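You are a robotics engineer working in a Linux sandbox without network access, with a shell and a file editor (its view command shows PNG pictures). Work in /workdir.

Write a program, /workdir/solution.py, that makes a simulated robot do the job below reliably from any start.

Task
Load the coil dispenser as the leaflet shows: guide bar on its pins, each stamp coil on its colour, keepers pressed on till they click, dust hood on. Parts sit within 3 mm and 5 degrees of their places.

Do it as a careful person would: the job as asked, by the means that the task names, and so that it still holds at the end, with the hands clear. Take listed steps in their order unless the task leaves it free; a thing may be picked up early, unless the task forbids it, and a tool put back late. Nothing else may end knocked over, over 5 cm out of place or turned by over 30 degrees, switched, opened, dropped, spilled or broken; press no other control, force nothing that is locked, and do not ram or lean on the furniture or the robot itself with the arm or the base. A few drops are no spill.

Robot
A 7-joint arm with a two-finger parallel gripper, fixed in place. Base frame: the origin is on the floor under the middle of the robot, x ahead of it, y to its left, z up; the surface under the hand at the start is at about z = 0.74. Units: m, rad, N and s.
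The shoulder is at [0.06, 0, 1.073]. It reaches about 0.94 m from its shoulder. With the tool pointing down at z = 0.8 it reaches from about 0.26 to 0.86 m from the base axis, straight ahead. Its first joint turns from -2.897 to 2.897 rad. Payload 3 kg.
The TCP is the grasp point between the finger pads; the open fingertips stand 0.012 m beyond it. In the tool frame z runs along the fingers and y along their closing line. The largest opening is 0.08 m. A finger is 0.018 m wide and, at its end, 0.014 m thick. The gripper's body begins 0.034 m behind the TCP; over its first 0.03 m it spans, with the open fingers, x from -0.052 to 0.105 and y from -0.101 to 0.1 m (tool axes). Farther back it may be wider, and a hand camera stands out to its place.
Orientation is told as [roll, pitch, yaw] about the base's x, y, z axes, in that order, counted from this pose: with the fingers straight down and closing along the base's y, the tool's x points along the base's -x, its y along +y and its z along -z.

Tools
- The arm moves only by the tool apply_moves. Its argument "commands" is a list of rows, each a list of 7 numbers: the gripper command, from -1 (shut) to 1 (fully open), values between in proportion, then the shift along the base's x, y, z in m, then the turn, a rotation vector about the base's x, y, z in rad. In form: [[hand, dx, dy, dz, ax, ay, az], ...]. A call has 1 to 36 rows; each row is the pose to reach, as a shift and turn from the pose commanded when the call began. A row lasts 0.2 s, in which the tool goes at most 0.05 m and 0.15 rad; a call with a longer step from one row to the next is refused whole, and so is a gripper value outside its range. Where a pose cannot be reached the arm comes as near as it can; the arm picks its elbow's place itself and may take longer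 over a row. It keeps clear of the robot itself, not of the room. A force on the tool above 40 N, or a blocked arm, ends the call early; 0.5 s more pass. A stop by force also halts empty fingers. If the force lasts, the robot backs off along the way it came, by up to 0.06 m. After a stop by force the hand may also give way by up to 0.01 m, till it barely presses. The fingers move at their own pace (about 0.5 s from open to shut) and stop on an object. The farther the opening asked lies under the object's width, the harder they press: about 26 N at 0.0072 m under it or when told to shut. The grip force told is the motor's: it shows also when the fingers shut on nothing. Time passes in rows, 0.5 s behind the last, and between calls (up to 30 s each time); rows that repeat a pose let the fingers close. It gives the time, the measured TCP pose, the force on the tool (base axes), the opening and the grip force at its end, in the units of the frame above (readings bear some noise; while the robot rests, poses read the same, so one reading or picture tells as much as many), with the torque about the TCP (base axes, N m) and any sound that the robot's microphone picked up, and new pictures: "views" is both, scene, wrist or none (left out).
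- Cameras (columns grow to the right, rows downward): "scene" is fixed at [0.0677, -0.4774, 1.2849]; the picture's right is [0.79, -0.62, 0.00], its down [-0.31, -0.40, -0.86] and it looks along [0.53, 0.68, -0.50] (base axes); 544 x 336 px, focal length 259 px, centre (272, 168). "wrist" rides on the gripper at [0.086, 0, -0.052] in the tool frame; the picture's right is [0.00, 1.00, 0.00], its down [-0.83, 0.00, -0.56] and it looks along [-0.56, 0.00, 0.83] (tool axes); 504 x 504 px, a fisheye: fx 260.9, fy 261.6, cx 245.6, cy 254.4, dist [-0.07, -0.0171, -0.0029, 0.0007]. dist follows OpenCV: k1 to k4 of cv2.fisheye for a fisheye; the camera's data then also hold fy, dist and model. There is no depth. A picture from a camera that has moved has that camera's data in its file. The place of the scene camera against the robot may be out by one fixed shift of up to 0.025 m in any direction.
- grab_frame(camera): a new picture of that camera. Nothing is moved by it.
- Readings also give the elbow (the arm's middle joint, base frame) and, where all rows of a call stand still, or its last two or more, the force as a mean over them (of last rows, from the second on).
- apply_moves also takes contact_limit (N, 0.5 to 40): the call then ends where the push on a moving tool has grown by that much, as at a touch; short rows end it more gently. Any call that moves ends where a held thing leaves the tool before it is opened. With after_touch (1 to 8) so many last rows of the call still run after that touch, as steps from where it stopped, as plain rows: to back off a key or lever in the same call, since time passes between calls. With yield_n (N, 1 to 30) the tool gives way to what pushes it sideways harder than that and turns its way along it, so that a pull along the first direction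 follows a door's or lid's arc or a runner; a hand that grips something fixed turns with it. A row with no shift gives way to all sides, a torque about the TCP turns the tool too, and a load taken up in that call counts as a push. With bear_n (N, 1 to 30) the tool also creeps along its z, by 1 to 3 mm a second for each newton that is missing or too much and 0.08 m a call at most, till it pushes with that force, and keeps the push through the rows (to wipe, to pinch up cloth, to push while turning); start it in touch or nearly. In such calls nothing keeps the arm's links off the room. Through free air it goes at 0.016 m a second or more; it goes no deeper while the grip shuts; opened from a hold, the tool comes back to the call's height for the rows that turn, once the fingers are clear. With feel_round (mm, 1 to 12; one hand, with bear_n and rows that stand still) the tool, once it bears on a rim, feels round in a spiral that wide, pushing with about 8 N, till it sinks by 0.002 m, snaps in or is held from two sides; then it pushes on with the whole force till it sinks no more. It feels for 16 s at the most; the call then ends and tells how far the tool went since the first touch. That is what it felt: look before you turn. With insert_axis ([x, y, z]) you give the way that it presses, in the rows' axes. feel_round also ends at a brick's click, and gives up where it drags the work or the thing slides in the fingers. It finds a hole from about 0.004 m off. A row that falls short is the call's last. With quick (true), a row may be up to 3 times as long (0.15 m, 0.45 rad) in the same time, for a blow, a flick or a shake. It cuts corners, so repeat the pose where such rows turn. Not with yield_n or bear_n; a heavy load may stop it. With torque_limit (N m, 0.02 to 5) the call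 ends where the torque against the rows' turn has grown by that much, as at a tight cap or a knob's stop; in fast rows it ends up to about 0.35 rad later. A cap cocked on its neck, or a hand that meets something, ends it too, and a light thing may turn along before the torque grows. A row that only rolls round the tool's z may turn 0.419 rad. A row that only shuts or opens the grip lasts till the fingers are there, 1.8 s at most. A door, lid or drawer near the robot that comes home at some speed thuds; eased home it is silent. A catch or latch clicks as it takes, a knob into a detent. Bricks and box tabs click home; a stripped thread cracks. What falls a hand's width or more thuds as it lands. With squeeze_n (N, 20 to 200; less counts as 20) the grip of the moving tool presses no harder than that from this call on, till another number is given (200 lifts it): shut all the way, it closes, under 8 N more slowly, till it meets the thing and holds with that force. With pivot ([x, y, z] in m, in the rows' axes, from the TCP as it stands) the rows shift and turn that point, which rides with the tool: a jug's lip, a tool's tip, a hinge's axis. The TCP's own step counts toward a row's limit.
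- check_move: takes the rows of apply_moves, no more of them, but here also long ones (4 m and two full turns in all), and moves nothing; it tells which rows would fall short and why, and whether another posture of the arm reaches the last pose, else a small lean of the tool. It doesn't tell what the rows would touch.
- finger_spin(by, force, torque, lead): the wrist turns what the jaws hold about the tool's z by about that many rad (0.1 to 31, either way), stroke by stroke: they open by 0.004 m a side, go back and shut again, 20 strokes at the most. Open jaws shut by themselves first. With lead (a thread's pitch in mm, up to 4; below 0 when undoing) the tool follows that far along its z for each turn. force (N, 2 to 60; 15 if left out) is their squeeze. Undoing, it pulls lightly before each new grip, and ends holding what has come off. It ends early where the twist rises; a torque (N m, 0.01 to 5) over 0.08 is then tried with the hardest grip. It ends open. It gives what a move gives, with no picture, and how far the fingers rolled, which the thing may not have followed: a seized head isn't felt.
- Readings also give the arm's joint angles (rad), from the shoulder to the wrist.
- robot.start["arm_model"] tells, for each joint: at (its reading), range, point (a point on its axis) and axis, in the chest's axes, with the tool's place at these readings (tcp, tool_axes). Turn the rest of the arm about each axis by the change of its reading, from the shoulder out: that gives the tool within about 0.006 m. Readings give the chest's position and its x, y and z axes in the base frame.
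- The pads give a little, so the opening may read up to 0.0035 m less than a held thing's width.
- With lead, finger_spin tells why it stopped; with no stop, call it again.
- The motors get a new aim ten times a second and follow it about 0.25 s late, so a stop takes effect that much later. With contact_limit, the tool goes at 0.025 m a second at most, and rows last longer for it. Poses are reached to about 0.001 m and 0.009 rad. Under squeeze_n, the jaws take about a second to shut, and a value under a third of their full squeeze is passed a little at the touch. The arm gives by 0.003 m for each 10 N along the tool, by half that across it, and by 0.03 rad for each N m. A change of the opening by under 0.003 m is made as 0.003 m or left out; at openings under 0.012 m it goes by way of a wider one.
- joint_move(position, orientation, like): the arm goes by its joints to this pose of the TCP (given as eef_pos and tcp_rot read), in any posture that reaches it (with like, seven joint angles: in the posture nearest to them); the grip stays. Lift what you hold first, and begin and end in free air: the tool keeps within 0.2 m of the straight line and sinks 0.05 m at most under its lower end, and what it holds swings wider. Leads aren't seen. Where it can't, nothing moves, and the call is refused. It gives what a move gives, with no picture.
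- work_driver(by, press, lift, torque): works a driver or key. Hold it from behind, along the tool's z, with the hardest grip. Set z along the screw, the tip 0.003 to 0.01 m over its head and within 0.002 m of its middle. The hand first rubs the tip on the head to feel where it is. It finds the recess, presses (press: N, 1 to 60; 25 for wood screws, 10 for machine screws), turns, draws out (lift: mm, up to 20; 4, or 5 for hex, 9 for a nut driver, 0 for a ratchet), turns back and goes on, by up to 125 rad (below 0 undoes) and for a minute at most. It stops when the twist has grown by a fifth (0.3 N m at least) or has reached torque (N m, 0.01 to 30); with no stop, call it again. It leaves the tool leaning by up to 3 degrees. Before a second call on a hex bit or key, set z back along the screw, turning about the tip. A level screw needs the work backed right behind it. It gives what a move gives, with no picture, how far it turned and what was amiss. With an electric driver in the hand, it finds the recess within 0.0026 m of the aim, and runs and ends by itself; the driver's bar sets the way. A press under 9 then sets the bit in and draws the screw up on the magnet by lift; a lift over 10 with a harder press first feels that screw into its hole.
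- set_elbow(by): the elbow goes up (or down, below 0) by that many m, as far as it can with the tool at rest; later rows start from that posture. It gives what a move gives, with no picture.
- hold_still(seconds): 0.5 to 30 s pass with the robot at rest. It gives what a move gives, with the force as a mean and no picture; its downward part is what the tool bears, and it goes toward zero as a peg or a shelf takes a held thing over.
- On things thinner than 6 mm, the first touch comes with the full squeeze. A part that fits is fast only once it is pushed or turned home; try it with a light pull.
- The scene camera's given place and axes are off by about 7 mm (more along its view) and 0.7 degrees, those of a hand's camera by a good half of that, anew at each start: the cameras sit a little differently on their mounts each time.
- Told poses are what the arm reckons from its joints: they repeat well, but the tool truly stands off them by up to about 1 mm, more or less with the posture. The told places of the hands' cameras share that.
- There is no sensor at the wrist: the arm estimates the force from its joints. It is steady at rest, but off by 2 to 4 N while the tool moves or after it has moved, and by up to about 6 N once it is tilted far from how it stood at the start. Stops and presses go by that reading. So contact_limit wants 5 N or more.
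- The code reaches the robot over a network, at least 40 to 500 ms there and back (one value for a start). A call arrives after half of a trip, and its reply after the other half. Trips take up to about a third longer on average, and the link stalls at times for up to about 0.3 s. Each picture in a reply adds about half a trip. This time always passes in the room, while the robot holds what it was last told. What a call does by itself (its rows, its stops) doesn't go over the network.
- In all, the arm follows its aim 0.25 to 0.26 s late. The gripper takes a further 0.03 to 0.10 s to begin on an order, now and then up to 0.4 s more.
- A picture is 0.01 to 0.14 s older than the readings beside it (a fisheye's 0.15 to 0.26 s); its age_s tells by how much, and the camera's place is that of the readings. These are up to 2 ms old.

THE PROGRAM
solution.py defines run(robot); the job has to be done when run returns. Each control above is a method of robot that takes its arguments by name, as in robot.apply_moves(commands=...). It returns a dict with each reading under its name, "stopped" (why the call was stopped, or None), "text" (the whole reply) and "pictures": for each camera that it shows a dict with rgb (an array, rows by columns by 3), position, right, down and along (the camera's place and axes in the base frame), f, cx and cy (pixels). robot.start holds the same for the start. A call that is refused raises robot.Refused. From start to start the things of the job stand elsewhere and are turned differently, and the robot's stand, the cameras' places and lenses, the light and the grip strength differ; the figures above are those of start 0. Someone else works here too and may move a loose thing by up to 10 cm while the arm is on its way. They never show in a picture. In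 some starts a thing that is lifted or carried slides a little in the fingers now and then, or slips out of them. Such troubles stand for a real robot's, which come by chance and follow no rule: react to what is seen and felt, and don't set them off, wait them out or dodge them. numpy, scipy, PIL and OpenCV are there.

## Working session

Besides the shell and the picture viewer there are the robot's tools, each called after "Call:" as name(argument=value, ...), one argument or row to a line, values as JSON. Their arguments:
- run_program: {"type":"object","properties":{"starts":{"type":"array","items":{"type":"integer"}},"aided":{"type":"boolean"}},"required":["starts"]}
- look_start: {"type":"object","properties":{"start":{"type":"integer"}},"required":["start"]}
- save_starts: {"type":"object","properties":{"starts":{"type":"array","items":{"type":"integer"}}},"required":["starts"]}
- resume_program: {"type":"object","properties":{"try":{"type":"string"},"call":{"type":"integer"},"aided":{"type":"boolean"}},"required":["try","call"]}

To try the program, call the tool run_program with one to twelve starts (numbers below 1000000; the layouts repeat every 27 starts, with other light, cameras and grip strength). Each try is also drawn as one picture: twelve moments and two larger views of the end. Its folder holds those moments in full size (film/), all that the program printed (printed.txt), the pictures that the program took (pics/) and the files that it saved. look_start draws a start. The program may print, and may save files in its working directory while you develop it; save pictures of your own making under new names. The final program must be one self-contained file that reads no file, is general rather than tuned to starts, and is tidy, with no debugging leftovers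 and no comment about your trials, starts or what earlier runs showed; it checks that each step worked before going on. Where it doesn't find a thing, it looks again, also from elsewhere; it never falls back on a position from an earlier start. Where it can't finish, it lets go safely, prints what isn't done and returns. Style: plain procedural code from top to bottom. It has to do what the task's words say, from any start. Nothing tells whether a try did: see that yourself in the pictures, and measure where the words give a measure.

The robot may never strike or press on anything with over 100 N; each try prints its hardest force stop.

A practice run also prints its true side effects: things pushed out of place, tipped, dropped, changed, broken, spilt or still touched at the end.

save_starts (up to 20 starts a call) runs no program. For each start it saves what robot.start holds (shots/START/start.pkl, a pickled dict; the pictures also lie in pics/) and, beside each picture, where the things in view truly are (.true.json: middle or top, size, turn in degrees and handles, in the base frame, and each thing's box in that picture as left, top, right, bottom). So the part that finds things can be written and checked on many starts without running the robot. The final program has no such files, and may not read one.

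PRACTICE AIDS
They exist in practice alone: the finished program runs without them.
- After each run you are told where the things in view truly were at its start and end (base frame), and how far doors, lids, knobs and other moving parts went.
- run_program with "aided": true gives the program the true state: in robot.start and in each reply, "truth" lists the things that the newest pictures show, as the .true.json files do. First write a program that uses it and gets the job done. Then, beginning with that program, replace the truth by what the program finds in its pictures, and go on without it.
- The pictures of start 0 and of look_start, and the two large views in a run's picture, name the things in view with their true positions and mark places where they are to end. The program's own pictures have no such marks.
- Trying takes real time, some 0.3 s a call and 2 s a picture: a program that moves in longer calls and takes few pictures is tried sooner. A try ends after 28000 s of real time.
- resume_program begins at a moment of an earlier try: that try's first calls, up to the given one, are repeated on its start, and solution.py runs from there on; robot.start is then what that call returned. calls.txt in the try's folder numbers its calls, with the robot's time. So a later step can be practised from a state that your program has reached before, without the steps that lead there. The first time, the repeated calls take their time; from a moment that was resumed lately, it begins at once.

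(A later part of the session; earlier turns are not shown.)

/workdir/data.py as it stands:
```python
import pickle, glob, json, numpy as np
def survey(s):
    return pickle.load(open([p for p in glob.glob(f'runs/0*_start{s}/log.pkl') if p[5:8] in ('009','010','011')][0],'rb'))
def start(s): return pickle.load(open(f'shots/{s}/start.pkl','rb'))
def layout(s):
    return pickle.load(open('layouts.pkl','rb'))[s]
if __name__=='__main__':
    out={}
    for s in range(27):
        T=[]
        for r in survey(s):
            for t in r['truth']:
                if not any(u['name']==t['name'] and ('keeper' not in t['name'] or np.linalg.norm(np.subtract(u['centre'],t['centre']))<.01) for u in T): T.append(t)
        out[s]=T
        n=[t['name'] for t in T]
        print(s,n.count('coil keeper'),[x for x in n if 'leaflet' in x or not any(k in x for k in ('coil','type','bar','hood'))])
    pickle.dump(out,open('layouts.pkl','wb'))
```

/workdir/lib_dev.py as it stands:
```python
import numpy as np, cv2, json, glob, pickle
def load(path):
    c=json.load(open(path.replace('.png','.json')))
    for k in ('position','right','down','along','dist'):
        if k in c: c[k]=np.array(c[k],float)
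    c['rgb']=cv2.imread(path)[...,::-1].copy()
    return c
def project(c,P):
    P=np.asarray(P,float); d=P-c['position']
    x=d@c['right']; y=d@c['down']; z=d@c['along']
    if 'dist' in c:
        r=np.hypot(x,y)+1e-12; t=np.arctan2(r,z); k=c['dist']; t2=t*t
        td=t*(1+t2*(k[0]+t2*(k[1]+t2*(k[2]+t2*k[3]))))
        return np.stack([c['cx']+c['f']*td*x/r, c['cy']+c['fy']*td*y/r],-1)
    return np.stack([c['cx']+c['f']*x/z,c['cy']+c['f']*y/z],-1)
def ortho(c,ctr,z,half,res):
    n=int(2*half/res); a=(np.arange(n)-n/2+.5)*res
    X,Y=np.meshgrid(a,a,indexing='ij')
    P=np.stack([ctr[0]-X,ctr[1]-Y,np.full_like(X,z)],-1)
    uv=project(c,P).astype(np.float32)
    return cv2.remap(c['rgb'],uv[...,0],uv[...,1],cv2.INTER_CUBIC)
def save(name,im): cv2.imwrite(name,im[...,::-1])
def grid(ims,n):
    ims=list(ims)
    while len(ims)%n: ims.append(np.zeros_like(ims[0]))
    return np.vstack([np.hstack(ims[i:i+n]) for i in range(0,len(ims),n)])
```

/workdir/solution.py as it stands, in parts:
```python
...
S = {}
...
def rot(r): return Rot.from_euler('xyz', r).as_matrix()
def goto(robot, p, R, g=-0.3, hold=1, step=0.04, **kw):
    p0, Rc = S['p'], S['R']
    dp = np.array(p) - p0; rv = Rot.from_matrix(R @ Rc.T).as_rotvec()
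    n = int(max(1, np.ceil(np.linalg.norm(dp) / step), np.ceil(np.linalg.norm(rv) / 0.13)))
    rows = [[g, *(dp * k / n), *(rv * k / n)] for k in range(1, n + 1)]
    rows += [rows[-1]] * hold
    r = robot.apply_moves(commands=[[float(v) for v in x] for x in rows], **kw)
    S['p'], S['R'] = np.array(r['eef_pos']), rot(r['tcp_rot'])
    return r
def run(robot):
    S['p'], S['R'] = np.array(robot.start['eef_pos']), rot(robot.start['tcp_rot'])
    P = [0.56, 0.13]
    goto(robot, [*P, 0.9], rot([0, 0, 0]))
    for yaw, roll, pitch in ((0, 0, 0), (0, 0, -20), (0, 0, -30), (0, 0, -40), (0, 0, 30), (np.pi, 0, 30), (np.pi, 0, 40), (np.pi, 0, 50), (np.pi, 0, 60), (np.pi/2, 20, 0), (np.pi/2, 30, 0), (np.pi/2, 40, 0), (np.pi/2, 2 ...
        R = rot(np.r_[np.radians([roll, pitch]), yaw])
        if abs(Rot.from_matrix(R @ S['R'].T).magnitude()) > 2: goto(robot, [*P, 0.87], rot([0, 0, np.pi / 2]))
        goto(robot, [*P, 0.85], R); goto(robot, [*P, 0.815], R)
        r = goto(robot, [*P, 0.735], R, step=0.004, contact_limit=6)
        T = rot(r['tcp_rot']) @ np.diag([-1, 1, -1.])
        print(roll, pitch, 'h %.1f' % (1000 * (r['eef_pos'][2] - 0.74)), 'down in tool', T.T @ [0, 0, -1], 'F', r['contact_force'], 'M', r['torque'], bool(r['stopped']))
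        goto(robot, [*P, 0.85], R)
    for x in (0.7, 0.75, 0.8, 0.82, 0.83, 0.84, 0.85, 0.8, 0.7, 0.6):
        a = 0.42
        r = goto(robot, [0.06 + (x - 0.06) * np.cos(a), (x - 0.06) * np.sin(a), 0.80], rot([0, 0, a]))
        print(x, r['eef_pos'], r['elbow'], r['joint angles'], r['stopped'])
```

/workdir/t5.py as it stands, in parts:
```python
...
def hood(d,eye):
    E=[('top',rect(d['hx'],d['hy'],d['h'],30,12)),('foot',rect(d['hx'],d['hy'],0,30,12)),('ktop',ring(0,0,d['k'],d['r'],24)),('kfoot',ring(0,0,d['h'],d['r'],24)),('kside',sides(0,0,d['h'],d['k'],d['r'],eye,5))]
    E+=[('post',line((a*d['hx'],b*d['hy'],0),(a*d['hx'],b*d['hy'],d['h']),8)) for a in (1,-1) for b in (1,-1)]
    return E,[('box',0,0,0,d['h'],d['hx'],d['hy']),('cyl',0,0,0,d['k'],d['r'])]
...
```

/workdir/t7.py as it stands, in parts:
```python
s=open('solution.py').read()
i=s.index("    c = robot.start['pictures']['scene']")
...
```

View /workdir/runs/012_start11/film.png

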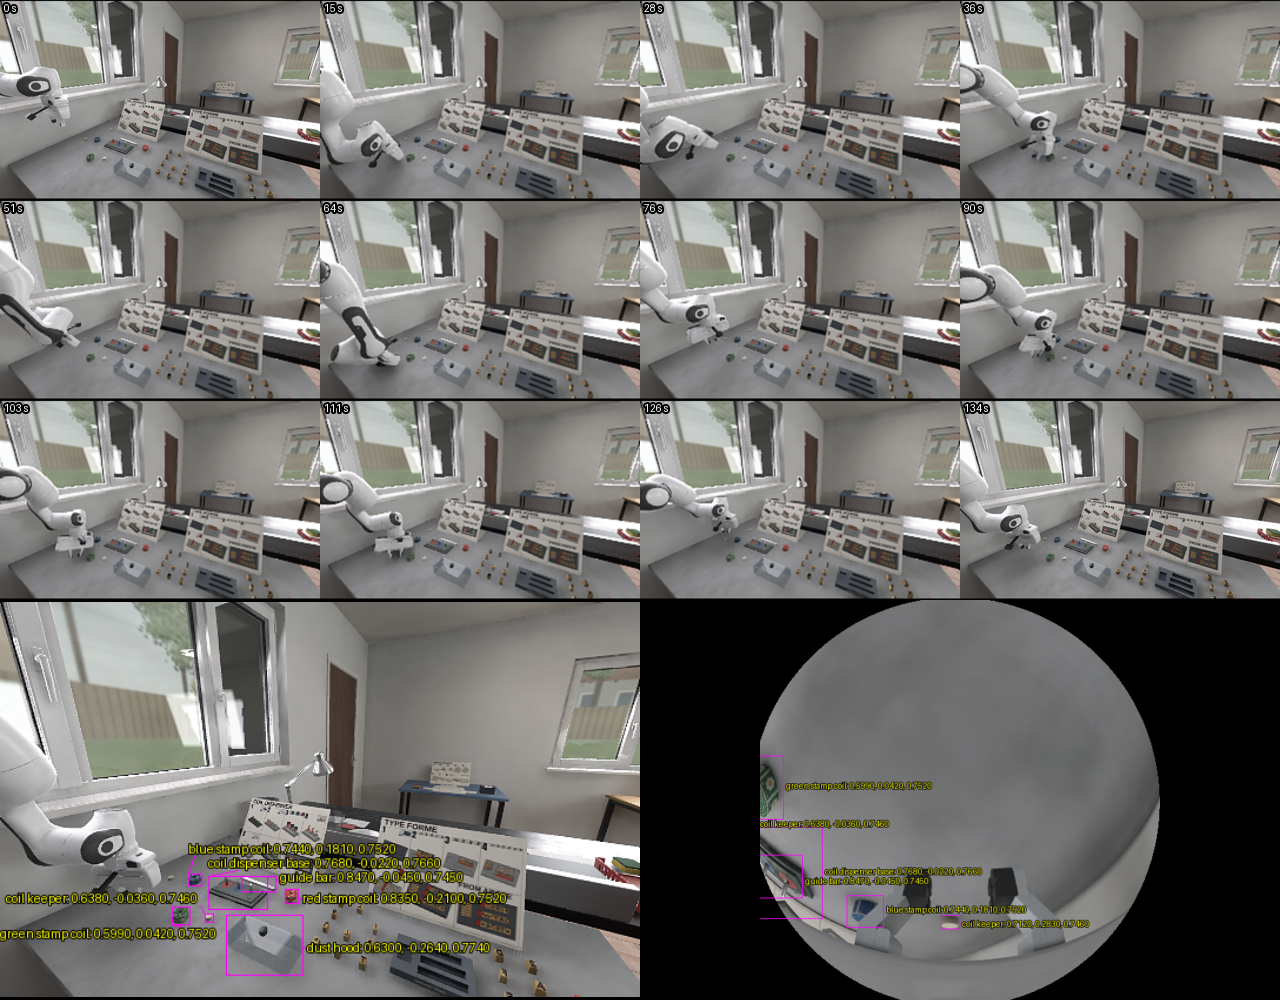

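```bash
cd /workdir; python3 - <<'EOF'
s=open('solution.py').read()
s=s[:s.index('def run')]
s=s.replace("    return r\n","    print(np.round(p,3), r['eef_pos'], r['contact_force'], r['joint angles'], (r['stopped'] or '')[:70], [k for k in r if 'short' in k])\n    return r\n")
s+='''def run(robot):
    S['p'], S['R'] = np.array(robot.start['eef_pos']), rot(robot.start['tcp_rot'])
    P = [0.56, 0.13]
    goto(robot, [*P, 0.9], rot([0, 0, 0]))
    R = rot(np.radians([0, -40, 0]))
    goto(robot, [*P, 0.85], R); goto(robot, [*P, 0.815], R)
    r = goto(robot, [*P, 0.735], R, step=0.004, contact_limit=6); print(r['text'][-300:])
    goto(robot, [*P, 0.88], R)
    a = 0.42
    for x in (0.8, 0.84, 0.85, 0.86):
        goto(robot, [0.06 + (x - 0.06) * np.cos(a), (x - 0.06) * np.sin(a), 0.80], rot([0, 0, a]), views='scene')
    a = 0.28
    for x in (0.8, 0.85, 0.86, 0.865, 0.87, 0.8):
        goto(robot, [0.06 + (x - 0.06) * np.cos(a), (x - 0.06) * np.sin(a), 0.80], rot([0, 0, a]))
'''
open('solution.py','w').write(s)
EOF
```

```text
(no output)
```

Call:
run_program(
  starts=[11],
  aided=true,
)

```text
start 11: the program ran to its end; ended at 20 s after 15 calls; force stops 0; side effects: none; picture: runs/013_start11/film.png
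truly, at the start (base frame, m): coil dispenser base middle [0.768, -0.022, 0.766], turned -87.0 degrees; guide bar middle [0.847, -0.045, 0.745], turned -90.0 degrees; dust hood middle [0.63, -0.264, 0.774], turned 92.0 degrees; red stamp coil middle [0.835, -0.21, 0.752], turned 124.0 degrees; blue stamp coil middle [0.744, 0.181, 0.752], turned -47.0 degrees; green stamp coil middle [0.599, 0.042, 0.752], turned -54.0 degrees; coil keeper middle [0.909, 0.224, 0.746], turned 1.0 degrees; coil keeper middle [0.638, -0.036, 0.746], turned 39.0 degrees; coil keeper middle [0.712, 0.283, 0.746], turned -174.0 degrees
truly, at the end (base frame, m): coil dispenser base middle [0.768, -0.022, 0.766], turned -87.0 degrees; guide bar middle [0.847, -0.045, 0.745], turned -90.0 degrees; dust hood middle [0.63, -0.264, 0.774], turned 92.0 degrees; red stamp coil middle [0.835, -0.21, 0.752], turned 124.0 degrees; blue stamp coil middle [0.744, 0.181, 0.752], turned -47.0 degrees; green stamp coil middle [0.599, 0.042, 0.752], turned -54.0 degrees; coil keeper middle [0.909, 0.224, 0.746], turned 1.0 degrees; coil keeper middle [0.638, -0.036, 0.746], turned 39.0 degrees; coil keeper middle [0.712, 0.283, 0.746], turned -174.0 degrees; dispenser leaflet middle [1.034, -0.03, 0.873], turned -90.0 degrees
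[0.56 0.13 0.9 ] [0.5596, 0.13, 0.9003] [-0.9, -1.8, -1.3] [0.258, 0.175, -0.003, 2.339, 0.002, 0.628, 0.255]  []
[0.56 0.13 0.85] [0.5604, 0.1302, 0.8496] [0.4, -1.6, -0.7] [1.185, 0.623, -0.92, 2.628, -0.283, -0.569, 0.82]  []
[0.56  0.13  0.815] [0.5606, 0.1297, 0.8389] [0.1, -1.1, -0.1] [0.946, 0.543, -0.609, 2.627, 0.037, -0.576, 0.469]  []
[0.56  0.13  0.735] [0.5607, 0.1298, 0.836] [-0.9, -2.0, 1.1] [0.941, 0.553, -0.604, 2.623, 0.033, -0.581, 0.475]  []
061]
out of reach, approached as far as the arm can: row 2 (row 2: joint 6 at its end (1 is at the shoulder); short by 0.005 m and 0.0 rad)
joints allow a turn about the tool's z of: [1.92, -4.189]
chest position: [-0.0001, 0.0, 1.0729]
chest axes: [[1.0, 0.0, 0.0], [0.0, 1.0, 0.0], [0.0, 0.0, 1.0]]
[0.56 0.13 0.88] [0.5603, 0.1303, 0.8802] [-0.6, -0.9, -2.1] [1.058, 0.398, -0.709, 2.665, 0.106, -0.466, 0.368]  []
[0.736 0.302 0.8  ] [0.7361, 0.3018, 0.8] [-0.8, -1.3, -1.5] [0.375, 0.951, 0.059, 1.316, -0.059, 0.878, 0.026]  []
[0.772 0.318 0.8  ] [0.7712, 0.3186, 0.7995] [-0.8, -2.1, -0.4] [0.387, 1.126, 0.059, 0.99, -0.058, 1.031, 0.019]  []
[0.781 0.322 0.8  ] [0.7826, 0.3214, 0.7998] [-0.9, -2.0, -0.5] [0.394, 1.197, 0.051, 0.855, -0.061, 1.091, 0.028]  []
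[0.79  0.326 0.8  ] [0.7898, 0.3228, 0.7977] [0.4, -0.9, -0.7] [0.393, 1.285, 0.056, 0.698, -0.058, 1.164, 0.012]  []
[0.771 0.205 0.8  ] [0.7711, 0.2081, 0.8031] [-0.2, -0.3, -1.2] [0.262, 0.941, 0.03, 1.328, -0.03, 0.864, 0.014]  []
[0.819 0.218 0.8  ] [0.8188, 0.2185, 0.7992] [-1.1, -1.1, -1.5] [0.267, 1.192, 0.026, 0.866, -0.028, 1.086, 0.012]  []
[0.829 0.221 0.8  ] [0.8286, 0.2215, 0.8001] [-1.2, -0.3, -0.4] [0.271, 1.286, 0.026, 0.689, -0.028, 1.166, 0.01]  []
[0.834 0.222 0.8  ] [0.8329, 0.2217, 0.8003] [0.0, -1.4, -0.1] [0.272, 1.405, 0.024, 0.469, -0.026, 1.267, 0.005]  []
[0.838 0.224 0.8  ] [0.8329, 0.2217, 0.8004] [0.2, -1.5, -0.3] [0.272, 1.405, 0.024, 0.469, -0.026, 1.267, 0.005]  []
[0.771 0.205 0.8  ] [0.7716, 0.2044, 0.8007] [0.4, -0.9, -0.6] [0.26, 0.948, 0.026, 1.321, -0.028, 0.873, 0.016]  []
```

```bash
cd /workdir
OMP_NUM_THREADS=1 python3 -c "
from data import *
from lib_dev import *
ims=[]
for s in (1,4,7,11,14,26):
    L=survey(s); T=layout(s); c=np.array(T[0]['centre']); c=[t for t in T if 'base' in t['name']][0]['centre']
    a=np.arctan2(c[1],c[0]); ctr=0.66*np.array([np.cos(a+.15),np.sin(a+.15)])
    im=ortho(L[0]['pictures']['wrist'],ctr,0.74,0.5,0.002)
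    ims.append(im)
save('v/a.png',grid(ims,3))
print([start(s)['chest position'][2] for s in range(27)])
"
```

```text
[1.0728, 1.0729, 1.0732, 1.0729, 1.073, 1.073, 1.0731, 1.073, 1.073, 1.0732, 1.073, 1.0729, 1.0729, 1.073, 1.0729, 1.0731, 1.0728, 1.073, 1.0731, 1.073, 1.0731, 1.073, 1.0731, 1.0729, 1.0732, 1.0729, 1.0731]
```

View /workdir/v/a.png

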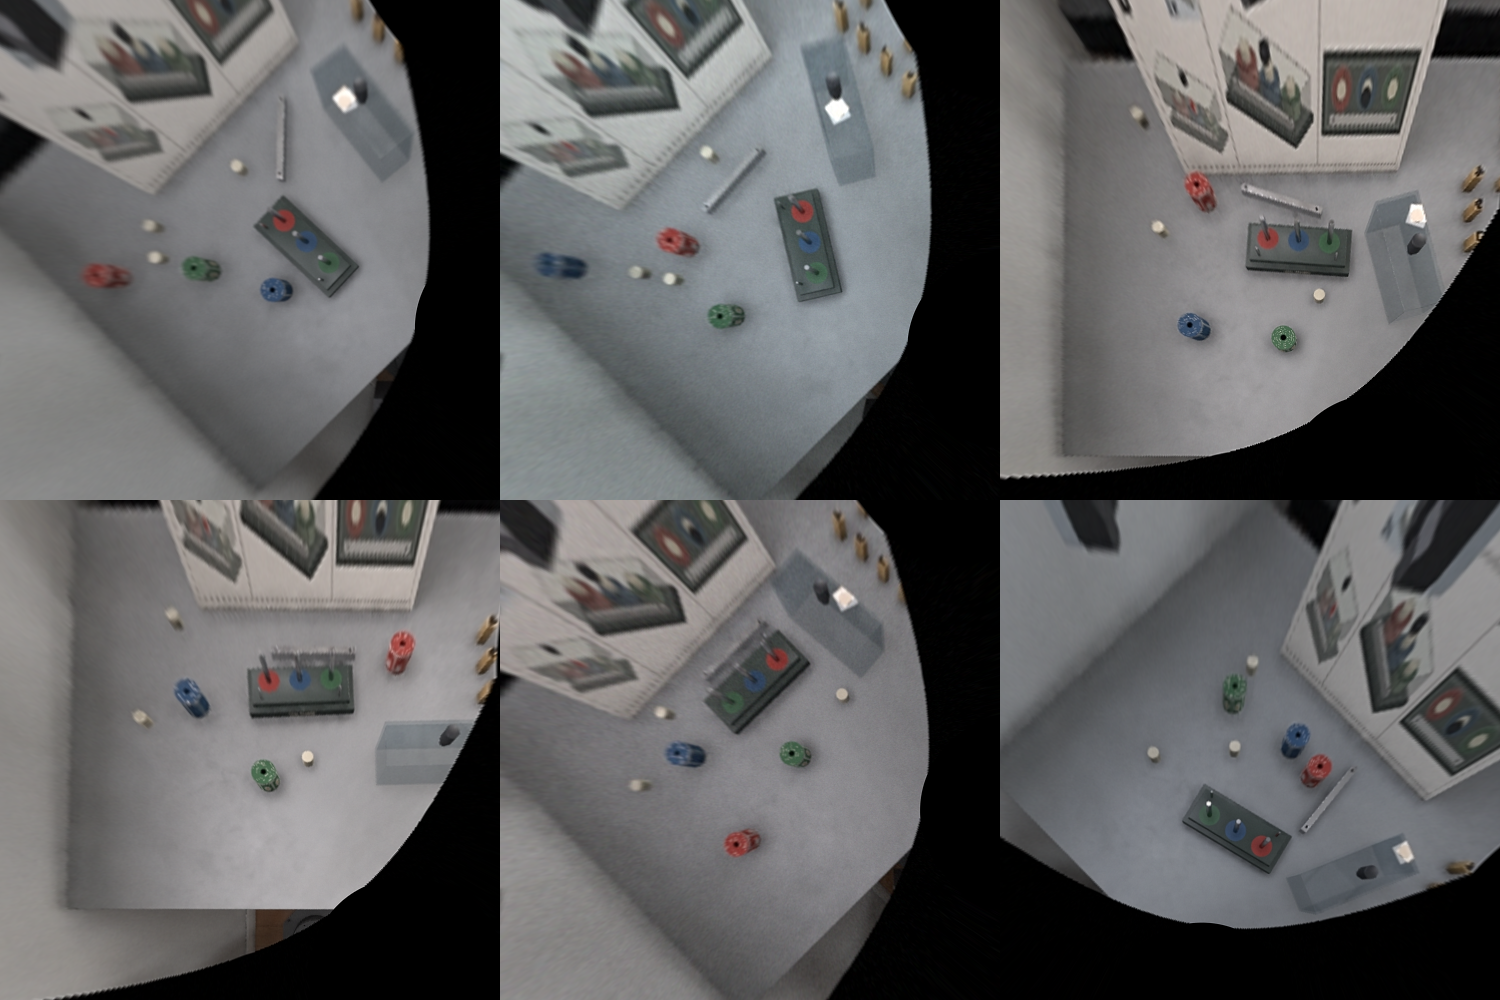

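```bash
mkdir -p /workdir/src; cd /workdir; cat > src/a_geometry.py <<'EOF'
"""Load the coil dispenser: guide bar, three stamp coils, three keepers, dust hood.

Every thing is a dict of simple solids with a place p and axes R. The same solids serve to
fit its edges in the wrist camera's pictures and to keep the hand clear of it.
"""
import cv2
import numpy as np
from scipy.spatial.transform import Rotation

TABLE = 0.74
UP = np.array([0.0, 0.0, 1.0])
SHOULDER = np.array([0.06, 0.0, 1.073])
FINGERS_DOWN = np.diag([-1.0, 1.0, -1.0])


# ---------------------------------------------------------------- shapes

def box(x, y, half_x, half_y, low, high, edges=''):
    """A solid, given in mm. edges names those that show well: t(op), f(oot), s(ides)."""
    return {'middle': np.array([x, y, (low + high) / 2]) / 1000, 'edges': edges, 'round': False,
            'half': np.array([half_x, half_y, (high - low) / 2]) / 1000}


def cylinder(x, y, radius, low, high, edges=''):
    return dict(box(x, y, radius, radius, low, high, edges), round=True)


SPINDLE_X = {'red': -58, 'blue': 0, 'green': 58}
SHAPES = {
    'base': [box(0, 0, 101, 43, 0, 10.3, 't'), box(0, 0, 90.3, 31.75, 10, 18, 't')]
    + [cylinder(x, 8, 20, 18, 18, 't') for x in SPINDLE_X.values()]
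    + [cylinder(x, 8, 4.7, 18, 51) for x in SPINDLE_X.values()]
    + [cylinder(x, 8, 3.7, 51, 52, 't') for x in SPINDLE_X.values()]
    + [cylinder(x, -24, 2.25, 18, 32) for x in (-72, 72)],
    'bar': [box(0, 0, 82, 6, 0, 10, 't')] + [cylinder(x, 0, 2.7, 10, 10, 't') for x in (-72, 72)],
    'coil': [cylinder(0, 0, 22, 0, 24.5, 'tfs'), cylinder(0, 0, 5.25, 24.5, 24.5, 't')],
    'keeper': [cylinder(0, 0, 11, 0, 12, 'tfs')],
    'hood': [box(0, 0, 95, 37, 0, 50, 'tfs'), cylinder(0, 0, 10.8, 53, 68, 'ts')],
    'leaflet': [box(0, 0, 0, 210, 0, 304, 'tfs'), box(40, 0, 40, 210, 0, 304)],
    'wall': [box(0, 200, 2000, 200, -100, 1000), box(0, 0, 2000, 55, 295, 335)],
}


def hand_solids(opening):
    """The gripper, its camera and the wrist, in the tool's frame."""
    solids = [box(0, 0, 20, 101, -100, -39), box(0, 0, 20, 92, -40, -34), box(0, 0, 31, 60, -100, -36),
              box(-40, 0, 12, 25, -100, -45), box(68, 0, 37, 20, -100, -43),
              cylinder(0, 0, 50, -150, -100), cylinder(0, 0, 65, -270, -150)]
    for side in (-1, 1):
        solids += [box(0, side * (500 * opening + 7), 9, 7, -8, 12),
                   box(0, side * (500 * opening + 13), 10.5, 13, -35, -8)]
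    return solids


def turn(vector):
    return Rotation.from_rotvec(vector).as_matrix()


def heading(vector):
    return np.arctan2(vector[1], vector[0])


def level(angle):
    """The level unit vector with this heading."""
    return np.array([np.cos(angle), np.sin(angle), 0.0])


def wrap(angle, period=2 * np.pi):
    return (angle + period / 2) % period - period / 2


def new_thing(kind, place, yaw=0.0):
    """A thing of this kind that stands on the table."""
    return {'kind': kind, 'solids': SHAPES[kind], 'p': np.array([place[0], place[1], TABLE]), 'R': turn(yaw * UP)}


def to_world(thing, points):
    return points @ thing['R'].T + thing['p']


def to_local(thing, points):
    return (points - thing['p']) @ thing['R']


def distance(thing, points):
    """How far each point lies outside the thing; below 0 within it."""
    local, nearest = to_local(thing, points), np.inf
    for solid in thing['solids']:
        q = abs(local - solid['middle'])
        if solid['round']:
            q = np.stack([np.hypot(q[..., 0], q[..., 1]), q[..., 2]], -1) - solid['half'][1:]
        else:
            q = q - solid['half']
        nearest = np.minimum(nearest, np.linalg.norm(np.maximum(q, 0), axis=-1) + np.minimum(q.max(-1), 0))
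    return nearest


def hides(thing, eye, points):
    """Which of the points the thing hides from the eye."""
    local = to_local(thing, points)
    ray = to_local(thing, eye) - local + 1e-9
    hidden = np.zeros(len(points), bool)
    for solid in thing['solids']:
        start, half = local - solid['middle'], solid['half'] - 3e-4
        if half.min() < 0.001:
            continue
        enter, leave = (-np.sign(ray) * half - start) / ray, (np.sign(ray) * half - start) / ray
        enter, leave = enter.max(1), leave.min(1)
        if solid['round']:
            square, along = (ray[:, :2] ** 2).sum(1), (start * ray)[:, :2].sum(1)
            root = np.sqrt(np.maximum(along ** 2 - square * ((start[:, :2] ** 2).sum(1) - half[0] ** 2), 0))
            enter, leave = np.maximum(enter, (-along - root) / square), np.minimum(leave, (root - along) / square)
        hidden |= (enter < leave) & (leave > 0) & (enter < 1)
    return hidden


def outline(solid, eye):
    """Points on the solid's marked edges as seen from the eye, with the edges' directions."""
    middle, half = solid['middle'], solid['half']
    if solid['round']:
        angles = np.linspace(0, 2 * np.pi, int(12 + 1200 * half[0]), endpoint=False)
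        rim = np.c_[np.cos(angles), np.sin(angles), 0 * angles] * half
        sight = eye - middle
        spread = np.arccos(min(1.0, half[0] / np.hypot(*sight[:2])))
        uprights = [level(heading(sight) + side * spread) * half for side in (-1, 1)]
        rim_along = np.cross(UP, rim) / half[0]
    else:
        uprights = np.array([[1, 1, 0], [-1, 1, 0], [-1, -1, 0], [1, -1, 0]]) * half
        pieces = [strip(a, b) for a, b in zip(uprights, np.roll(uprights, 1, 0)) if np.any(a != b)]
        rim, rim_along = map(np.vstack, zip(*pieces))
    top = half * UP
    edges = {'t': [(rim + top, rim_along)], 'f': [(rim - top, rim_along)],
             's': [strip(point - top, point + top) for point in uprights if half[2] > 0]}
    points, along = map(np.vstack, zip(*[edge for mark in solid['edges'] for edge in edges[mark]]))
    return points + middle, along


def strip(a, b):
    length = np.linalg.norm(b - a)
    count = int(min(4 + 150 * length, 30))
    return a + np.outer((np.arange(count) + 0.5) / count, b - a), np.tile((b - a) / length, (count, 1))


EOF
cat > src/b_camera.py <<'EOF'
# ---------------------------------------------------------------- cameras and edge fits

CAMERA_PLACE = np.array([0.0864, 0.0, -0.0519])
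CAMERA_AXES = np.array([[0.0, 1.0, 0.0], [-0.82679, 0.0, -0.56252], [-0.56252, 0.0, 0.82679]]).T

# How far a fit may move a thing: along its x, y, z (m), then about them (rad).
ON_TABLE = np.array([0.004, 0.004, 0.0004, 0.0005, 0.0005, 0.04])
MOUNT_ERROR = np.array([0.004, 0.004, 0.004, 0.007, 0.007, 0.007])


def make_view(reading, mount, name='wrist'):
    """A picture with its camera's pose; mount corrects the wrist camera's seat on the hand."""
    view = dict(reading['pictures'][name])
    view['image'] = cv2.GaussianBlur(view['rgb'].astype(np.float32), (0, 0), 0.6)
    view['image'] *= 120 / max(np.median(view['image'][100:-100, 100:-100]), 20)
    axes = Rotation.from_matrix(np.array([view['right'], view['down'], view['along']]).T).as_matrix()
    view['camera'] = {'p': np.array(view['position']), 'R': axes}
    if name == 'wrist':
        body = [solid for solid in hand_solids(reading['width']) if solid['middle'][0] < 0.05]
        body = [dict(solid, half=solid['half'] + 0.002) for solid in body if not solid['round']]
        view['hand'] = {'solids': body, 'p': np.array(reading['eef_pos']), 'R': axes @ CAMERA_AXES.T}
        view['camera'] = wrist_camera(view['hand'], mount)
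    return view


def wrist_camera(hand, mount):
    return {'p': to_world(hand, CAMERA_PLACE + mount[:3]), 'R': hand['R'] @ turn(mount[3:]) @ CAMERA_AXES}


def project(view, points, camera=None):
    local = to_local(camera or view['camera'], points)
    if 'dist' in view:
        radius = np.hypot(local[..., 0], local[..., 1]) + 1e-12
        angle = np.minimum(np.arctan2(radius, local[..., 2]), 1.4)
        scale = angle * np.polyval([*view['dist'][::-1], 1], angle ** 2) / radius
    else:
        scale = 1 / np.maximum(local[..., 2], 1e-3)
    return local[..., :2] * scale[..., None] * [view['f'], view.get('fy', view['f'])] + [view['cx'], view['cy']]


def in_sight(view, points, things=()):
    """Which points the picture shows, with the hand and these things in the way."""
    middle = np.array(view['rgb'].shape[1::-1]) / 2
    offset = (project(view, points) - middle) / (middle - 10)
    if 'hand' not in view:
        return abs(offset).max(1) < 1
    seen = np.linalg.norm(offset, axis=1) < 1
    for thing in [view['hand'], *things]:
        solids = thing['solids'][1:] if thing.get('kind') == 'hood' else thing['solids']
        seen &= ~hides(dict(thing, solids=solids), view['camera']['p'], points)
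    return seen


def sample(image, pixels):
    pixels = pixels.astype(np.float32)
    return cv2.remap(image, pixels[..., 0], pixels[..., 1], cv2.INTER_CUBIC, borderMode=cv2.BORDER_REPLICATE)


def moved(thing, step):
    """The thing after a small shift and turn in its own axes."""
    return dict(thing, p=to_world(thing, step[:3]), R=thing['R'] @ turn(step[3:6]))


def edge_profiles(view, thing, others, reach, mount):
    """For each edge point in sight: the edge strength across it, pixel by half pixel, and how
    far it would move that way for a step of the thing (and of the camera's mount)."""
    eye = to_local(thing, view['camera']['p'])
    points, along = map(np.vstack, zip(*[outline(solid, eye) for solid in thing['solids'] if solid['edges']]))
    seen = in_sight(view, to_world(thing, points), [thing, *others])
    points, along = points[seen], along[seen]
    offsets = np.arange(-reach - 1, reach + 1.1, 0.5)
    if not len(points):
        return np.zeros((0, len(offsets) - 2)), np.zeros((0, 6 if mount is None else 12))
    pixels = project(view, to_world(thing, points))
    along = project(view, to_world(thing, points + 1e-4 * along)) - pixels
    along /= np.linalg.norm(along, axis=1, keepdims=True)
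    across = along[:, ::-1] * [1, -1]
    lines = pixels[:, None] + offsets[:, None] * across[:, None]
    colours = sum(sample(view['image'], lines + side * along[:, None]) for side in (-1, 0, 1)) / 3
    shifted = [project(view, to_world(moved(thing, step), points)) for step in 1e-5 * np.eye(6)]
    if mount is not None:
        shifted += [project(view, to_world(thing, points), wrist_camera(view['hand'], mount + step))
                    for step in 1e-5 * np.eye(6)]
    slopes = ((np.array(shifted) - pixels) * across).sum(2).T / 1e-5
    return np.linalg.norm(colours[:, 2:] - colours[:, :-2], axis=2), slopes


def best_step(strength, slopes, spread):
    """Search widely for the step that lays the most edge points on edges."""
    random = np.random.default_rng(0)
    middle, rows = strength.shape[1] // 2, np.arange(len(strength))
    worth = np.maximum(strength - np.median(strength, axis=1, keepdims=True), 0)
    worth = (worth / (worth + 8)).astype(np.float32)
    best = np.zeros(len(spread))
    for shrink in (1, 0.5, 0.25, 0.12, 0.06):
        steps = best + shrink * spread * np.vstack([0 * best, random.normal(size=(400, len(spread)))])
        blur = np.clip(0.35 * shrink * np.median(np.linalg.norm(slopes * spread, axis=1)), 0.5, 6)
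        smooth = cv2.GaussianBlur(worth, (0, 0), 2 * blur, sigmaY=0.01)
        columns = np.clip(np.rint(middle + 2 * steps @ slopes.T), 0, 2 * middle).astype(int)
        best = steps[np.argmax(smooth[rows, columns].mean(1) - 0.002 * ((steps / spread) ** 2).sum(1))]
    return best


def nearest_edges(strength, reach):
    """The offset and strength of the likeliest edge on each profile."""
    offsets = (np.arange(strength.shape[1]) - strength.shape[1] // 2)[1:-1] / 2
    before, at, after = strength[:, :-2], strength[:, 1:-1], strength[:, 2:]
    peaks = at * ((at > before) & (at >= after))
    pick = np.arange(len(at)), np.argmax(peaks * np.exp(-0.5 * (offsets / reach) ** 2), axis=1)
    between = 0.25 * (before - after) / np.minimum(before - 2 * at + after, -1e-6)
    return offsets[pick[1]] + np.clip(between[pick], -0.5, 0.5), peaks[pick]


def fit(thing, views, others=(), spread=ON_TABLE, mount=None):
    """Move the thing till its edges lie on those in the views; its 'match' is the share that
    then does. With mount, the wrist camera's seat is fitted too and changed in place."""
    spread = spread if mount is None else np.r_[spread, MOUNT_ERROR]
    total = np.zeros(len(spread))
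    for reach in (30, 3, 2.5, 2, 2):
        profiles = [edge_profiles(view, thing, others, reach, mount) for view in views]
        strength, slopes = map(np.vstack, zip(*profiles))
        if len(strength) < 15:
            return dict(thing, match=0.0, points=len(strength))
        if reach == 30:
            step = best_step(strength, slopes, spread)
        else:
            offsets, peaks = nearest_edges(strength, reach)
            step = 0 * total
            for _ in range(4):
                weights = np.clip(peaks / 10, 0, 1) ** 2 / (1 + ((offsets - slopes @ step) / (0.3 * reach)) ** 2)
                step = np.linalg.solve(slopes.T * weights @ slopes + np.diag(spread ** -2),
                                       slopes.T * weights @ offsets - total / spread ** 2)
        total += step
        thing = moved(thing, step)
        if mount is not None:
            mount += step[6:]
            for view in views:
                view['camera'] = wrist_camera(view['hand'], mount)
    agree = np.exp(-0.5 * (offsets - slopes @ step) ** 2) * np.clip((peaks - 2) / 5, 0, 1)
    return dict(thing, match=agree.mean(), points=len(agree))


EOF
cat > src/c_detect.py <<'EOF'
# ---------------------------------------------------------------- finding things

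# Weights on log red, green and blue that make each colour stand out from the table.
COLOURS = {'red': (0.7, -0.7, 0.0), 'blue': (-1.0, -0.3, 1.3), 'green': (-1.0, 2.0, -1.0),
           'cream': (1.3, 0.35, -0.65), 'black': (-0.2, -0.2, -0.2)}


def top_view(view, middle, height, half, cell):
    """The level plane at this height above the table, seen from straight above: the places of
    its cells, their log colours, and which of them the picture shows."""
    ticks = np.arange(-half, half, cell)
    places = np.dstack([*np.meshgrid(ticks + middle[0], ticks + middle[1]), np.full((len(ticks),) * 2, TABLE + height)])
    colours = np.log(np.maximum(sample(view['image'], project(view, places)), 0) + 8)
    sparse = places[::3, ::3]
    seen = in_sight(view, sparse.reshape(-1, 3)).reshape(sparse.shape[:2])
    return places, colours, cv2.resize(seen.astype(np.uint8), places.shape[:2]) > 0


def ring_kernel(inner, outer, cell):
    ticks = np.arange(-int(outer / cell), int(outer / cell) + 1) * cell
    radius = np.hypot(*np.meshgrid(ticks, ticks))
    return ((radius >= inner) & (radius <= outer)).astype(np.float32)


def ring_mean(image, inner, outer, cell):
    kernel = ring_kernel(inner, outer, cell)
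    return cv2.filter2D(image, -1, kernel / kernel.sum())


def shifted(image, cells):
    """The image read this many cells (x, y) further on."""
    return cv2.warpAffine(image, np.float32([[1, 0, -cells[0]], [0, 1, -cells[1]]]), image.shape[::-1])


def peaks_of(score, count, least):
    """Indices of the highest local peaks of a score map."""
    rows, columns = np.nonzero((score >= cv2.dilate(score, np.ones((9, 9)))) & (score > least))
    return [(rows[k], columns[k]) for k in np.argsort(-score[rows, columns])[:count]]


def guess_base(view, middle, half):
    """Places where a red, a blue and a green disc lie in a row."""
    cell = 0.003
    places, colours, seen = top_view(view, middle, 0.022, half, cell)
    discs = {}
    for name in SPINDLE_X:
        tint = colours @ np.float32(COLOURS[name])
        discs[name] = (ring_mean(tint, 0.008, 0.018, cell) - ring_mean(tint, 0.025, 0.034, cell)) * seen
    yaws = np.radians(np.arange(0, 360, 4))
    scores = np.array([np.cbrt(np.prod([np.maximum(shifted(discs[name], x / 1000 / cell * level(yaw)), 0)
                                        for name, x in SPINDLE_X.items()], axis=0)) for yaw in yaws])
    guesses = []
    for at in peaks_of(scores.max(0), 4, 0.05):
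        yaw = yaws[np.argmax(scores[:, at[0], at[1]])]
        guesses.append(dict(new_thing('base', places[at] - 0.008 * level(yaw + np.pi / 2), yaw), score=scores.max(0)[at]))
    return guesses


def guess_round(view, middle, half, kind, colour):
    """Places where a spot of the colour and size of a coil, a keeper or the hood's knob lies."""
    solid = SHAPES[kind][1 if kind == 'hood' else 0]
    radius, cell = solid['half'][0], 0.002
    places, colours, seen = top_view(view, middle, solid['middle'][2], half, cell)
    tint = colours @ np.float32(COLOURS[colour])
    rim = radius + 2 * solid['half'][2]
    around = cv2.GaussianBlur(tint, (0, 0), 0.25 * radius / cell)
    around = cv2.dilate(around, ring_kernel(rim, rim + cell, cell).astype(np.uint8))
    score = (2 * ring_mean(tint, 0, radius, cell) - around - ring_mean(tint, rim, rim + 0.006, cell)) / 2 * seen
    return [dict(new_thing(kind, places[at]), score=score[at]) for at in peaks_of(score, 40, 0.08)]


def guess_bar(view, middle, half, others):
    """Places where two straight edges run side by side for the length of the bar."""
    cell = 0.002
    places, colours, seen = top_view(view, middle, 0.01, half, cell)
    sparse = places[::2, ::2]
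    free = in_sight(view, sparse.reshape(-1, 3), [swollen(thing, 0.004) for thing in others])
    free = cv2.resize(free.reshape(sparse.shape[:2]).astype(np.float32), seen.shape)
    grey = cv2.GaussianBlur(colours.mean(2), (0, 0), 0.6)
    slope_x, slope_y = cv2.Sobel(grey, -1, 1, 0) / 8, cv2.Sobel(grey, -1, 0, 1) / 8
    yaws, scores = np.radians(np.arange(0, 180, 2.5)), []
    for yaw in yaws:
        x, y, _ = level(yaw)
        edge = np.maximum(abs(slope_y * x - slope_x * y) - abs(slope_x * x + slope_y * y), 0)
        edge = edge / (edge + 0.03) * free
        line = cv2.line(np.zeros((83, 83), np.float32), (round(41 - 40 * x), round(41 - 40 * y)),
                        (round(41 + 40 * x), round(41 + 40 * y)), 1)
        edge = cv2.filter2D(edge, -1, line / line.sum())
        sides = [shifted(edge, offset / cell * np.array([-y, x])) for offset in (-0.006, 0.006, -0.025, 0.025)]
        scores.append(np.sqrt(np.maximum(sides[0] * sides[1], 0)) - np.minimum(sides[2], sides[3]))
    scores = np.array(scores)
    return [dict(new_thing('bar', places[at], yaws[np.argmax(scores[:, at[0], at[1]])]), score=scores.max(0)[at])
            for at in peaks_of(scores.max(0), 4, 0.1)]


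def swollen(thing, margin):
    return {'p': thing['p'], 'R': thing['R'], 'solids': [dict(solid, half=solid['half'] + margin) for solid in thing['solids']]}


EOF
cat > build.sh <<'EOF'
#!/bin/bash
# usage: build.sh [dbg]  -> sol.py (clean) and solution.py (clean, or with logging appended)
cd /workdir; cat src/[a-z]_*.py > sol.py
if [ "$1" = dbg ]; then cat sol.py dbg.py > solution.py; elif [ "$1" = final ]; then cp sol.py solution.py; fi
EOF
chmod +x build.sh; ./build.sh
cat > t_base.py <<'EOF'
from sol import *
from data import *
import time
np.set_printoptions(precision=1,suppress=True,linewidth=200)
for s in range(27):
    r=start(s); b=[t for t in layout(s) if 'base' in t['name']][0]; o=f'{s:2d}'
    for name in ('wrist','scene'):
        t=time.time(); v=make_view(r,np.zeros(6),name)
        G=guess_base(v,[0.45,0],0.7)
        o+=' | '+' '.join('%.2f(%.0f,%.0f)'%(g['score'],1000*np.linalg.norm(g['p'][:2]-b['centre'][:2]),np.degrees(wrap(heading(g['R'][:,0])-np.radians(b['yaw'])))) for g in G[:3])
        if name=='wrist': o+=' m '+' '.join('%.2f'%fit(g,[v],spread=np.array([.005,.005,.004,.005,.005,.04]))['match'] for g in G[:3])
    print(o,'%.1fs'%(time.time()-t))
EOF
OMP_NUM_THREADS=1 python3 t_base.py
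```

```text
 0 | 0.46(2,-2) 0.12(370,-34) 0.10(88,-130) m 0.80 0.56 0.21 | 0.29(28,-2) 0.10(410,-22) 0.10(390,-10) 0.8s
 1 | 0.45(6,1) 0.10(463,105) 0.08(42,133) m 0.78 0.47 0.20 | 0.33(16,1) 0.09(411,49) 0.08(435,61) 1.3s
 2 | 0.34(13,-0) 0.12(252,140) 0.11(331,8) m 0.74 0.39 0.58 | 0.42(13,-0) 0.13(263,136) 0.12(530,-180) 0.7s
 3 | 0.34(3,-6) 0.10(300,18) 0.10(87,114) m 0.77 0.29 0.39 | 0.33(32,2) 0.11(97,62) 0.11(61,118) 0.8s
 4 | 0.45(7,-1) 0.10(462,135) 0.10(488,131) m 0.82 0.56 0.51 | 0.31(10,-1) 0.09(426,95) 0.08(411,87) 1.2s
 5 | 0.36(5,-2) 0.08(183,154) 0.07(228,-50) m 0.87 0.33 0.46 | 0.23(15,-2) 0.11(745,54) 0.11(689,10) 0.7s
 6 | 0.37(10,0) 0.09(319,16) 0.08(113,-160) m 0.77 0.26 0.39 | 0.25(6,0) 0.09(646,144) 0.09(720,168) 0.8s
 7 | 0.37(10,2) 0.11(145,-30) 0.10(271,-14) m 0.81 0.37 0.51 | 0.31(24,2) 0.12(875,-78) 0.12(262,-2) 1.1s
 8 | 0.44(3,1) 0.13(82,109) 0.13(423,57) m 0.85 0.31 0.64 | 0.31(12,1) 0.13(87,109) 0.11(539,-7) 0.7s
 9 | 0.38(13,-1) 0.09(70,-97) 0.09(200,-109) m 0.78 0.46 0.24 | 0.25(9,-1) 0.13(728,159) 0.12(670,-45) 0.7s
10 | 0.46(5,-2) 0.18(119,66) 0.14(84,-114) m 0.83 0.28 0.41 | 0.31(26,2) 0.13(628,46) 0.11(694,50) 1.1s
11 | 0.42(9,-1) 0.12(304,-61) 0.09(124,-161) m 0.82 0.63 0.40 | 0.24(31,-1) 0.10(626,19) 0.10(620,171) 0.7s
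12 | 0.32(3,-2) 0.10(438,-22) 0.07(178,-6) m 0.77 0.53 0.27 | 0.32(14,2) 0.10(402,-6) 0.09(217,-134) 0.7s
13 | 0.46(4,2) 0.25(185,18) 0.19(105,118) m 0.88 0.29 0.33 | 0.45(1,2) 0.20(187,14) 0.16(109,122) 1.2s
14 | 0.38(5,-2) 0.15(1204,138) 0.15(835,142) m 0.84 0.36 0.56 | 0.44(21,2) 0.11(295,-170) 0.11(970,126) 0.7s
15 | 0.41(12,-0) 0.15(177,-140) 0.11(374,-28) m 0.84 0.26 0.51 | 0.20(25,-0) 0.11(890,-76) 0.11(889,-76) 1.0s
16 | 0.30(6,-0) 0.11(80,116) 0.11(916,152) m 0.79 0.41 0.62 | 0.22(35,4) 0.11(600,172) 0.09(84,120) 1.1s
17 | 0.39(8,2) 0.19(212,178) 0.14(930,-50) m 0.85 0.33 0.56 | 0.25(11,2) 0.16(217,178) 0.10(820,-18) 0.7s
18 | 0.36(5,2) 0.10(83,102) 0.09(104,54) m 0.83 0.33 0.31 | 0.24(25,-2) 0.11(272,-6) 0.09(828,-142) 0.7s
19 | 0.24(25,-16) 0.11(1043,-48) 0.11(992,128) m 0.37 0.53 0.54 | 0.17(26,-4) 0.10(394,-96) 0.07(599,156) 1.0s
20 | 0.49(8,1) 0.20(175,13) 0.11(305,-123) m 0.84 0.43 0.60 | 0.25(18,1) 0.15(188,13) 0.14(762,57) 0.7s
21 | 0.40(22,-1) 0.16(1199,179) 0.14(812,-121) m 0.84 0.48 0.56 | 0.43(4,-1) 0.12(996,-145) 0.11(410,43) 0.8s
22 | 0.44(7,0) 0.18(79,112) 0.12(823,-32) m 0.79 0.36 0.64 | 0.42(11,0) 0.19(86,108) 0.10(348,12) 1.2s
23 | 0.33(3,-1) 0.14(107,107) 0.13(426,-121) m 0.76 0.33 0.64 | 0.25(15,-1) 0.14(88,107) 0.13(731,-109) 0.8s
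24 | 0.40(18,-0) 0.11(381,32) 0.08(281,-80) m 0.84 0.56 0.12 | 0.23(21,-4) 0.14(738,-132) 0.11(629,-100) 0.7s
25 | 0.44(2,0) 0.10(291,136) 0.09(437,148) m 0.84 0.28 0.58 | 0.27(7,0) 0.14(714,164) 0.10(649,24) 2.5s
26 | 0.40(6,0) 0.09(407,120) 0.09(190,-168) m 0.86 0.53 0.22 | 0.33(21,0) 0.09(770,140) 0.09(440,140) 0.7s
```

```bash
cd /workdir; cat > t_cal.py <<'EOF'
from sol import *
from data import *
import time,pickle
np.set_printoptions(precision=1,suppress=True,linewidth=200)
M={}
for s in range(27):
    L=[r for r in survey(s) if r['tag']=='base']; t=time.time()
    tr=lambda r:[t for t in r['truth'] if 'base' in t['name']][0]
    b=tr(L[-1]); mv=[i for i,r in enumerate(L) if tr(r)['centre']!=b['centre']]
    L=[r for r in L if tr(r)['centre']==b['centre']]
    mount=np.zeros(6); V=[make_view(r,mount) for r in L]
    G=[guess_base(v,b['centre'],0.2)[0] for v in V]
    g=fit(G[0],V,mount=mount); m1=mount.copy(); g1=g['match']
    g=fit(g,V,mount=mount); M[s]=mount
    one=[fit(g,[v]) for v in V]
    print(s,mv,'coarse',max(round(1000*np.linalg.norm(x['p'][:2]-b['centre'][:2])) for x in G),'%.2f'%min(x['score'] for x in G),'err',1000*(g['p']-[*b['centre'][:2],.74]),'%.1f'%np.degrees(wrap(heading(g['R'][:,0])-np.radians(b['yaw']))),'m %.2f %.2f'%(g1,g['match']),mount*1000,'d %.1f'%(1000*abs(mount-m1).max()),'sd',1000*np.std([o['p'] for o in one],0),'%.1fs'%(time.time()-t))
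pickle.dump(M,open('mounts.pkl','wb'))
EOF
OMP_NUM_THREADS=1 python3 t_cal.py
```

```text
0 [] coarse 2 0.35 err [ 0.4 -0.   0. ] -0.8 m 0.83 0.83 [ 0.9 -0.2  3.  -5.   1.4  1.2] d 0.3 sd [0.2 0.1 0.2] 2.1s
1 [] coarse 4 0.32 err [-0.3 -0.6 -0.1] -0.4 m 0.75 0.76 [ 6.   0.1 -4.  -6.   1.7  2.9] d 1.7 sd [0.2 0.2 0.2] 1.7s
2 [] coarse 5 0.36 err [ 0.1  0.7 -0. ] 0.0 m 0.85 0.85 [-1.   1.1  0.7  1.2 -1.1 -1.9] d 0.8 sd [0.3 0.1 0.2] 1.8s
3 [] coarse 6 0.37 err [-0.2 -0.2  0.1] -0.6 m 0.87 0.87 [ 1.1  0.5  9.3  4.6 -2.5  0.3] d 0.2 sd [0.2 0.1 0.2] 2.0s
4 [] coarse 9 0.36 err [0.4 0.3 0.1] 0.2 m 0.80 0.80 [-7.3  0.6  5.1 -3.8 -0.3 -0.9] d 0.7 sd [0.1 0.2 0.2] 1.7s
5 [] coarse 4 0.35 err [0.8 0.5 0.1] 0.4 m 0.83 0.83 [-0.8  2.3  3.7 -2.7  3.1  0.2] d 0.8 sd [0.1 0.1 0.1] 2.1s
6 [0, 1, 2, 3] coarse 7 0.38 err [-0.7  0.7  0. ] 0.4 m 0.78 0.78 [-1.9 -3.7  2.1  1.1  3.1  1.1] d 0.1 sd [0.1 0.  0.1] 0.5s
7 [] coarse 6 0.35 err [ 0.5  0.1 -0. ] 0.1 m 0.86 0.86 [-0.8 -2.1 -1.3 -5.2  0.4 -0.6] d 0.3 sd [0.1 0.1 0.1] 1.7s
8 [] coarse 3 0.34 err [-0.4 -0.5  0.1] -0.2 m 0.81 0.81 [-1.7  0.7  6.7 -2.3  4.   0.6] d 0.7 sd [0.1 0.3 0.1] 1.4s
9 [] coarse 6 0.36 err [ 0.  -0.4  0. ] -0.4 m 0.83 0.83 [ -1.6  -1.3   3.5   1.4 -10.6   0.8] d 0.2 sd [0.1 0.  0.1] 1.6s
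10 [] coarse 3 0.32 err [ 0.2  1.  -0.1] -0.4 m 0.82 0.82 [ 6.5  1.1 -4.2 -0.7 -6.1 -1.9] d 0.4 sd [0.1 0.1 0.1] 1.4s
11 [] coarse 7 0.35 err [-0.1 -1.2  0. ] -0.2 m 0.83 0.83 [-4.4 -2.4  5.6  3.7 -0.1 -2.2] d 1.5 sd [0.3 0.2 0.2] 1.4s
12 [] coarse 7 0.36 err [-0.5 -0.1  0. ] -0.3 m 0.83 0.83 [-4.2  2.3  0.7  2.5  8.7 -1.2] d 0.3 sd [0.2 0.1 0.2] 1.6s
13 [] coarse 4 0.34 err [ 0.4 -0.7  0.1] 0.6 m 0.84 0.84 [ 1.7  0.3  6.9 -3.9 -0.7 -1.6] d 0.3 sd [0.2 0.2 0.1] 1.4s
14 [] coarse 3 0.37 err [-0.3  0.7  0. ] -0.0 m 0.82 0.82 [-1.9  0.2  3.  -0.2 -3.3  0.2] d 0.7 sd [0.1 0.1 0.2] 1.4s
15 [] coarse 9 0.33 err [ 0.  -0.2 -0.1] -0.1 m 0.86 0.86 [-2.3  2.1 -3.   0.4 -3.  -1.7] d 0.5 sd [0.1 0.1 0.1] 1.5s
16 [] coarse 5 0.37 err [-0.1 -0.2  0.1] 0.5 m 0.85 0.85 [-1.5 -3.1  6.6 -1.  -2.5 -4.1] d 2.4 sd [0.2 0.1 0.1] 1.4s
17 [] coarse 6 0.31 err [-0.4  0.9 -0.1] 0.1 m 0.80 0.80 [ 3.4  0.6 -7.4 -7.9 -1.   2.6] d 1.8 sd [0.2 0.4 0.2] 1.4s
18 [] coarse 5 0.32 err [ 0.7 -0.2  0.1] -0.0 m 0.83 0.83 [ 1.5  0.9  6.6 -4.3 -2.1 -1.9] d 0.3 sd [0.1 0.2 0.2] 1.4s
19 [] coarse 10 0.34 err [ 0.   0.1 -0.1] -0.6 m 0.83 0.83 [-1.4  1.3 -2.6 -6.9 -9.8 -1.7] d 0.5 sd [0.1 0.1 0.2] 1.4s
20 [] coarse 6 0.34 err [ 0.3 -0.1 -0. ] 0.5 m 0.81 0.81 [-0.7 -2.4 -3.1  9.1  5.7 -0.4] d 0.4 sd [0.1 0.2 0.2] 1.4s
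21 [] coarse 10 0.30 err [ 0.  -0.5 -0.1] -0.1 m 0.84 0.84 [ 0.7  3.9 -9.  -2.4 -2.7  0.1] d 0.3 sd [0.1 0.2 0.2] 1.4s
22 [] coarse 5 0.35 err [0.3 0.1 0. ] -0.4 m 0.85 0.85 [-3.6  0.3  4.4 -6.6  1.7  1.2] d 0.8 sd [0.2 0.1 0.2] 1.4s
23 [] coarse 2 0.35 err [ 0.4  0.5 -0. ] -0.8 m 0.84 0.84 [1.2 0.3 3.3 1.9 1.  1.8] d 0.8 sd [0.1 0.2 0.2] 1.4s
24 [] coarse 9 0.32 err [ 0.2  0.9 -0.1] 0.1 m 0.81 0.80 [ 1.6 -1.1 -7.3  7.4 -4.5 -0.8] d 0.5 sd [0.1 0.2 0.2] 1.5s
25 [] coarse 4 0.36 err [0.1 0.6 0. ] 0.0 m 0.83 0.83 [ 1.9  1.7  1.3 -2.5  1.4  1.1] d 0.7 sd [0.1 0.1 0.1] 1.6s
26 [] coarse 6 0.31 err [ 0.1  0.3 -0. ] -1.0 m 0.84 0.84 [-1.   1.3 -4.6  2.  -0.4 -1.1] d 0.1 sd [0.1 0.2 0.3] 1.4s
```

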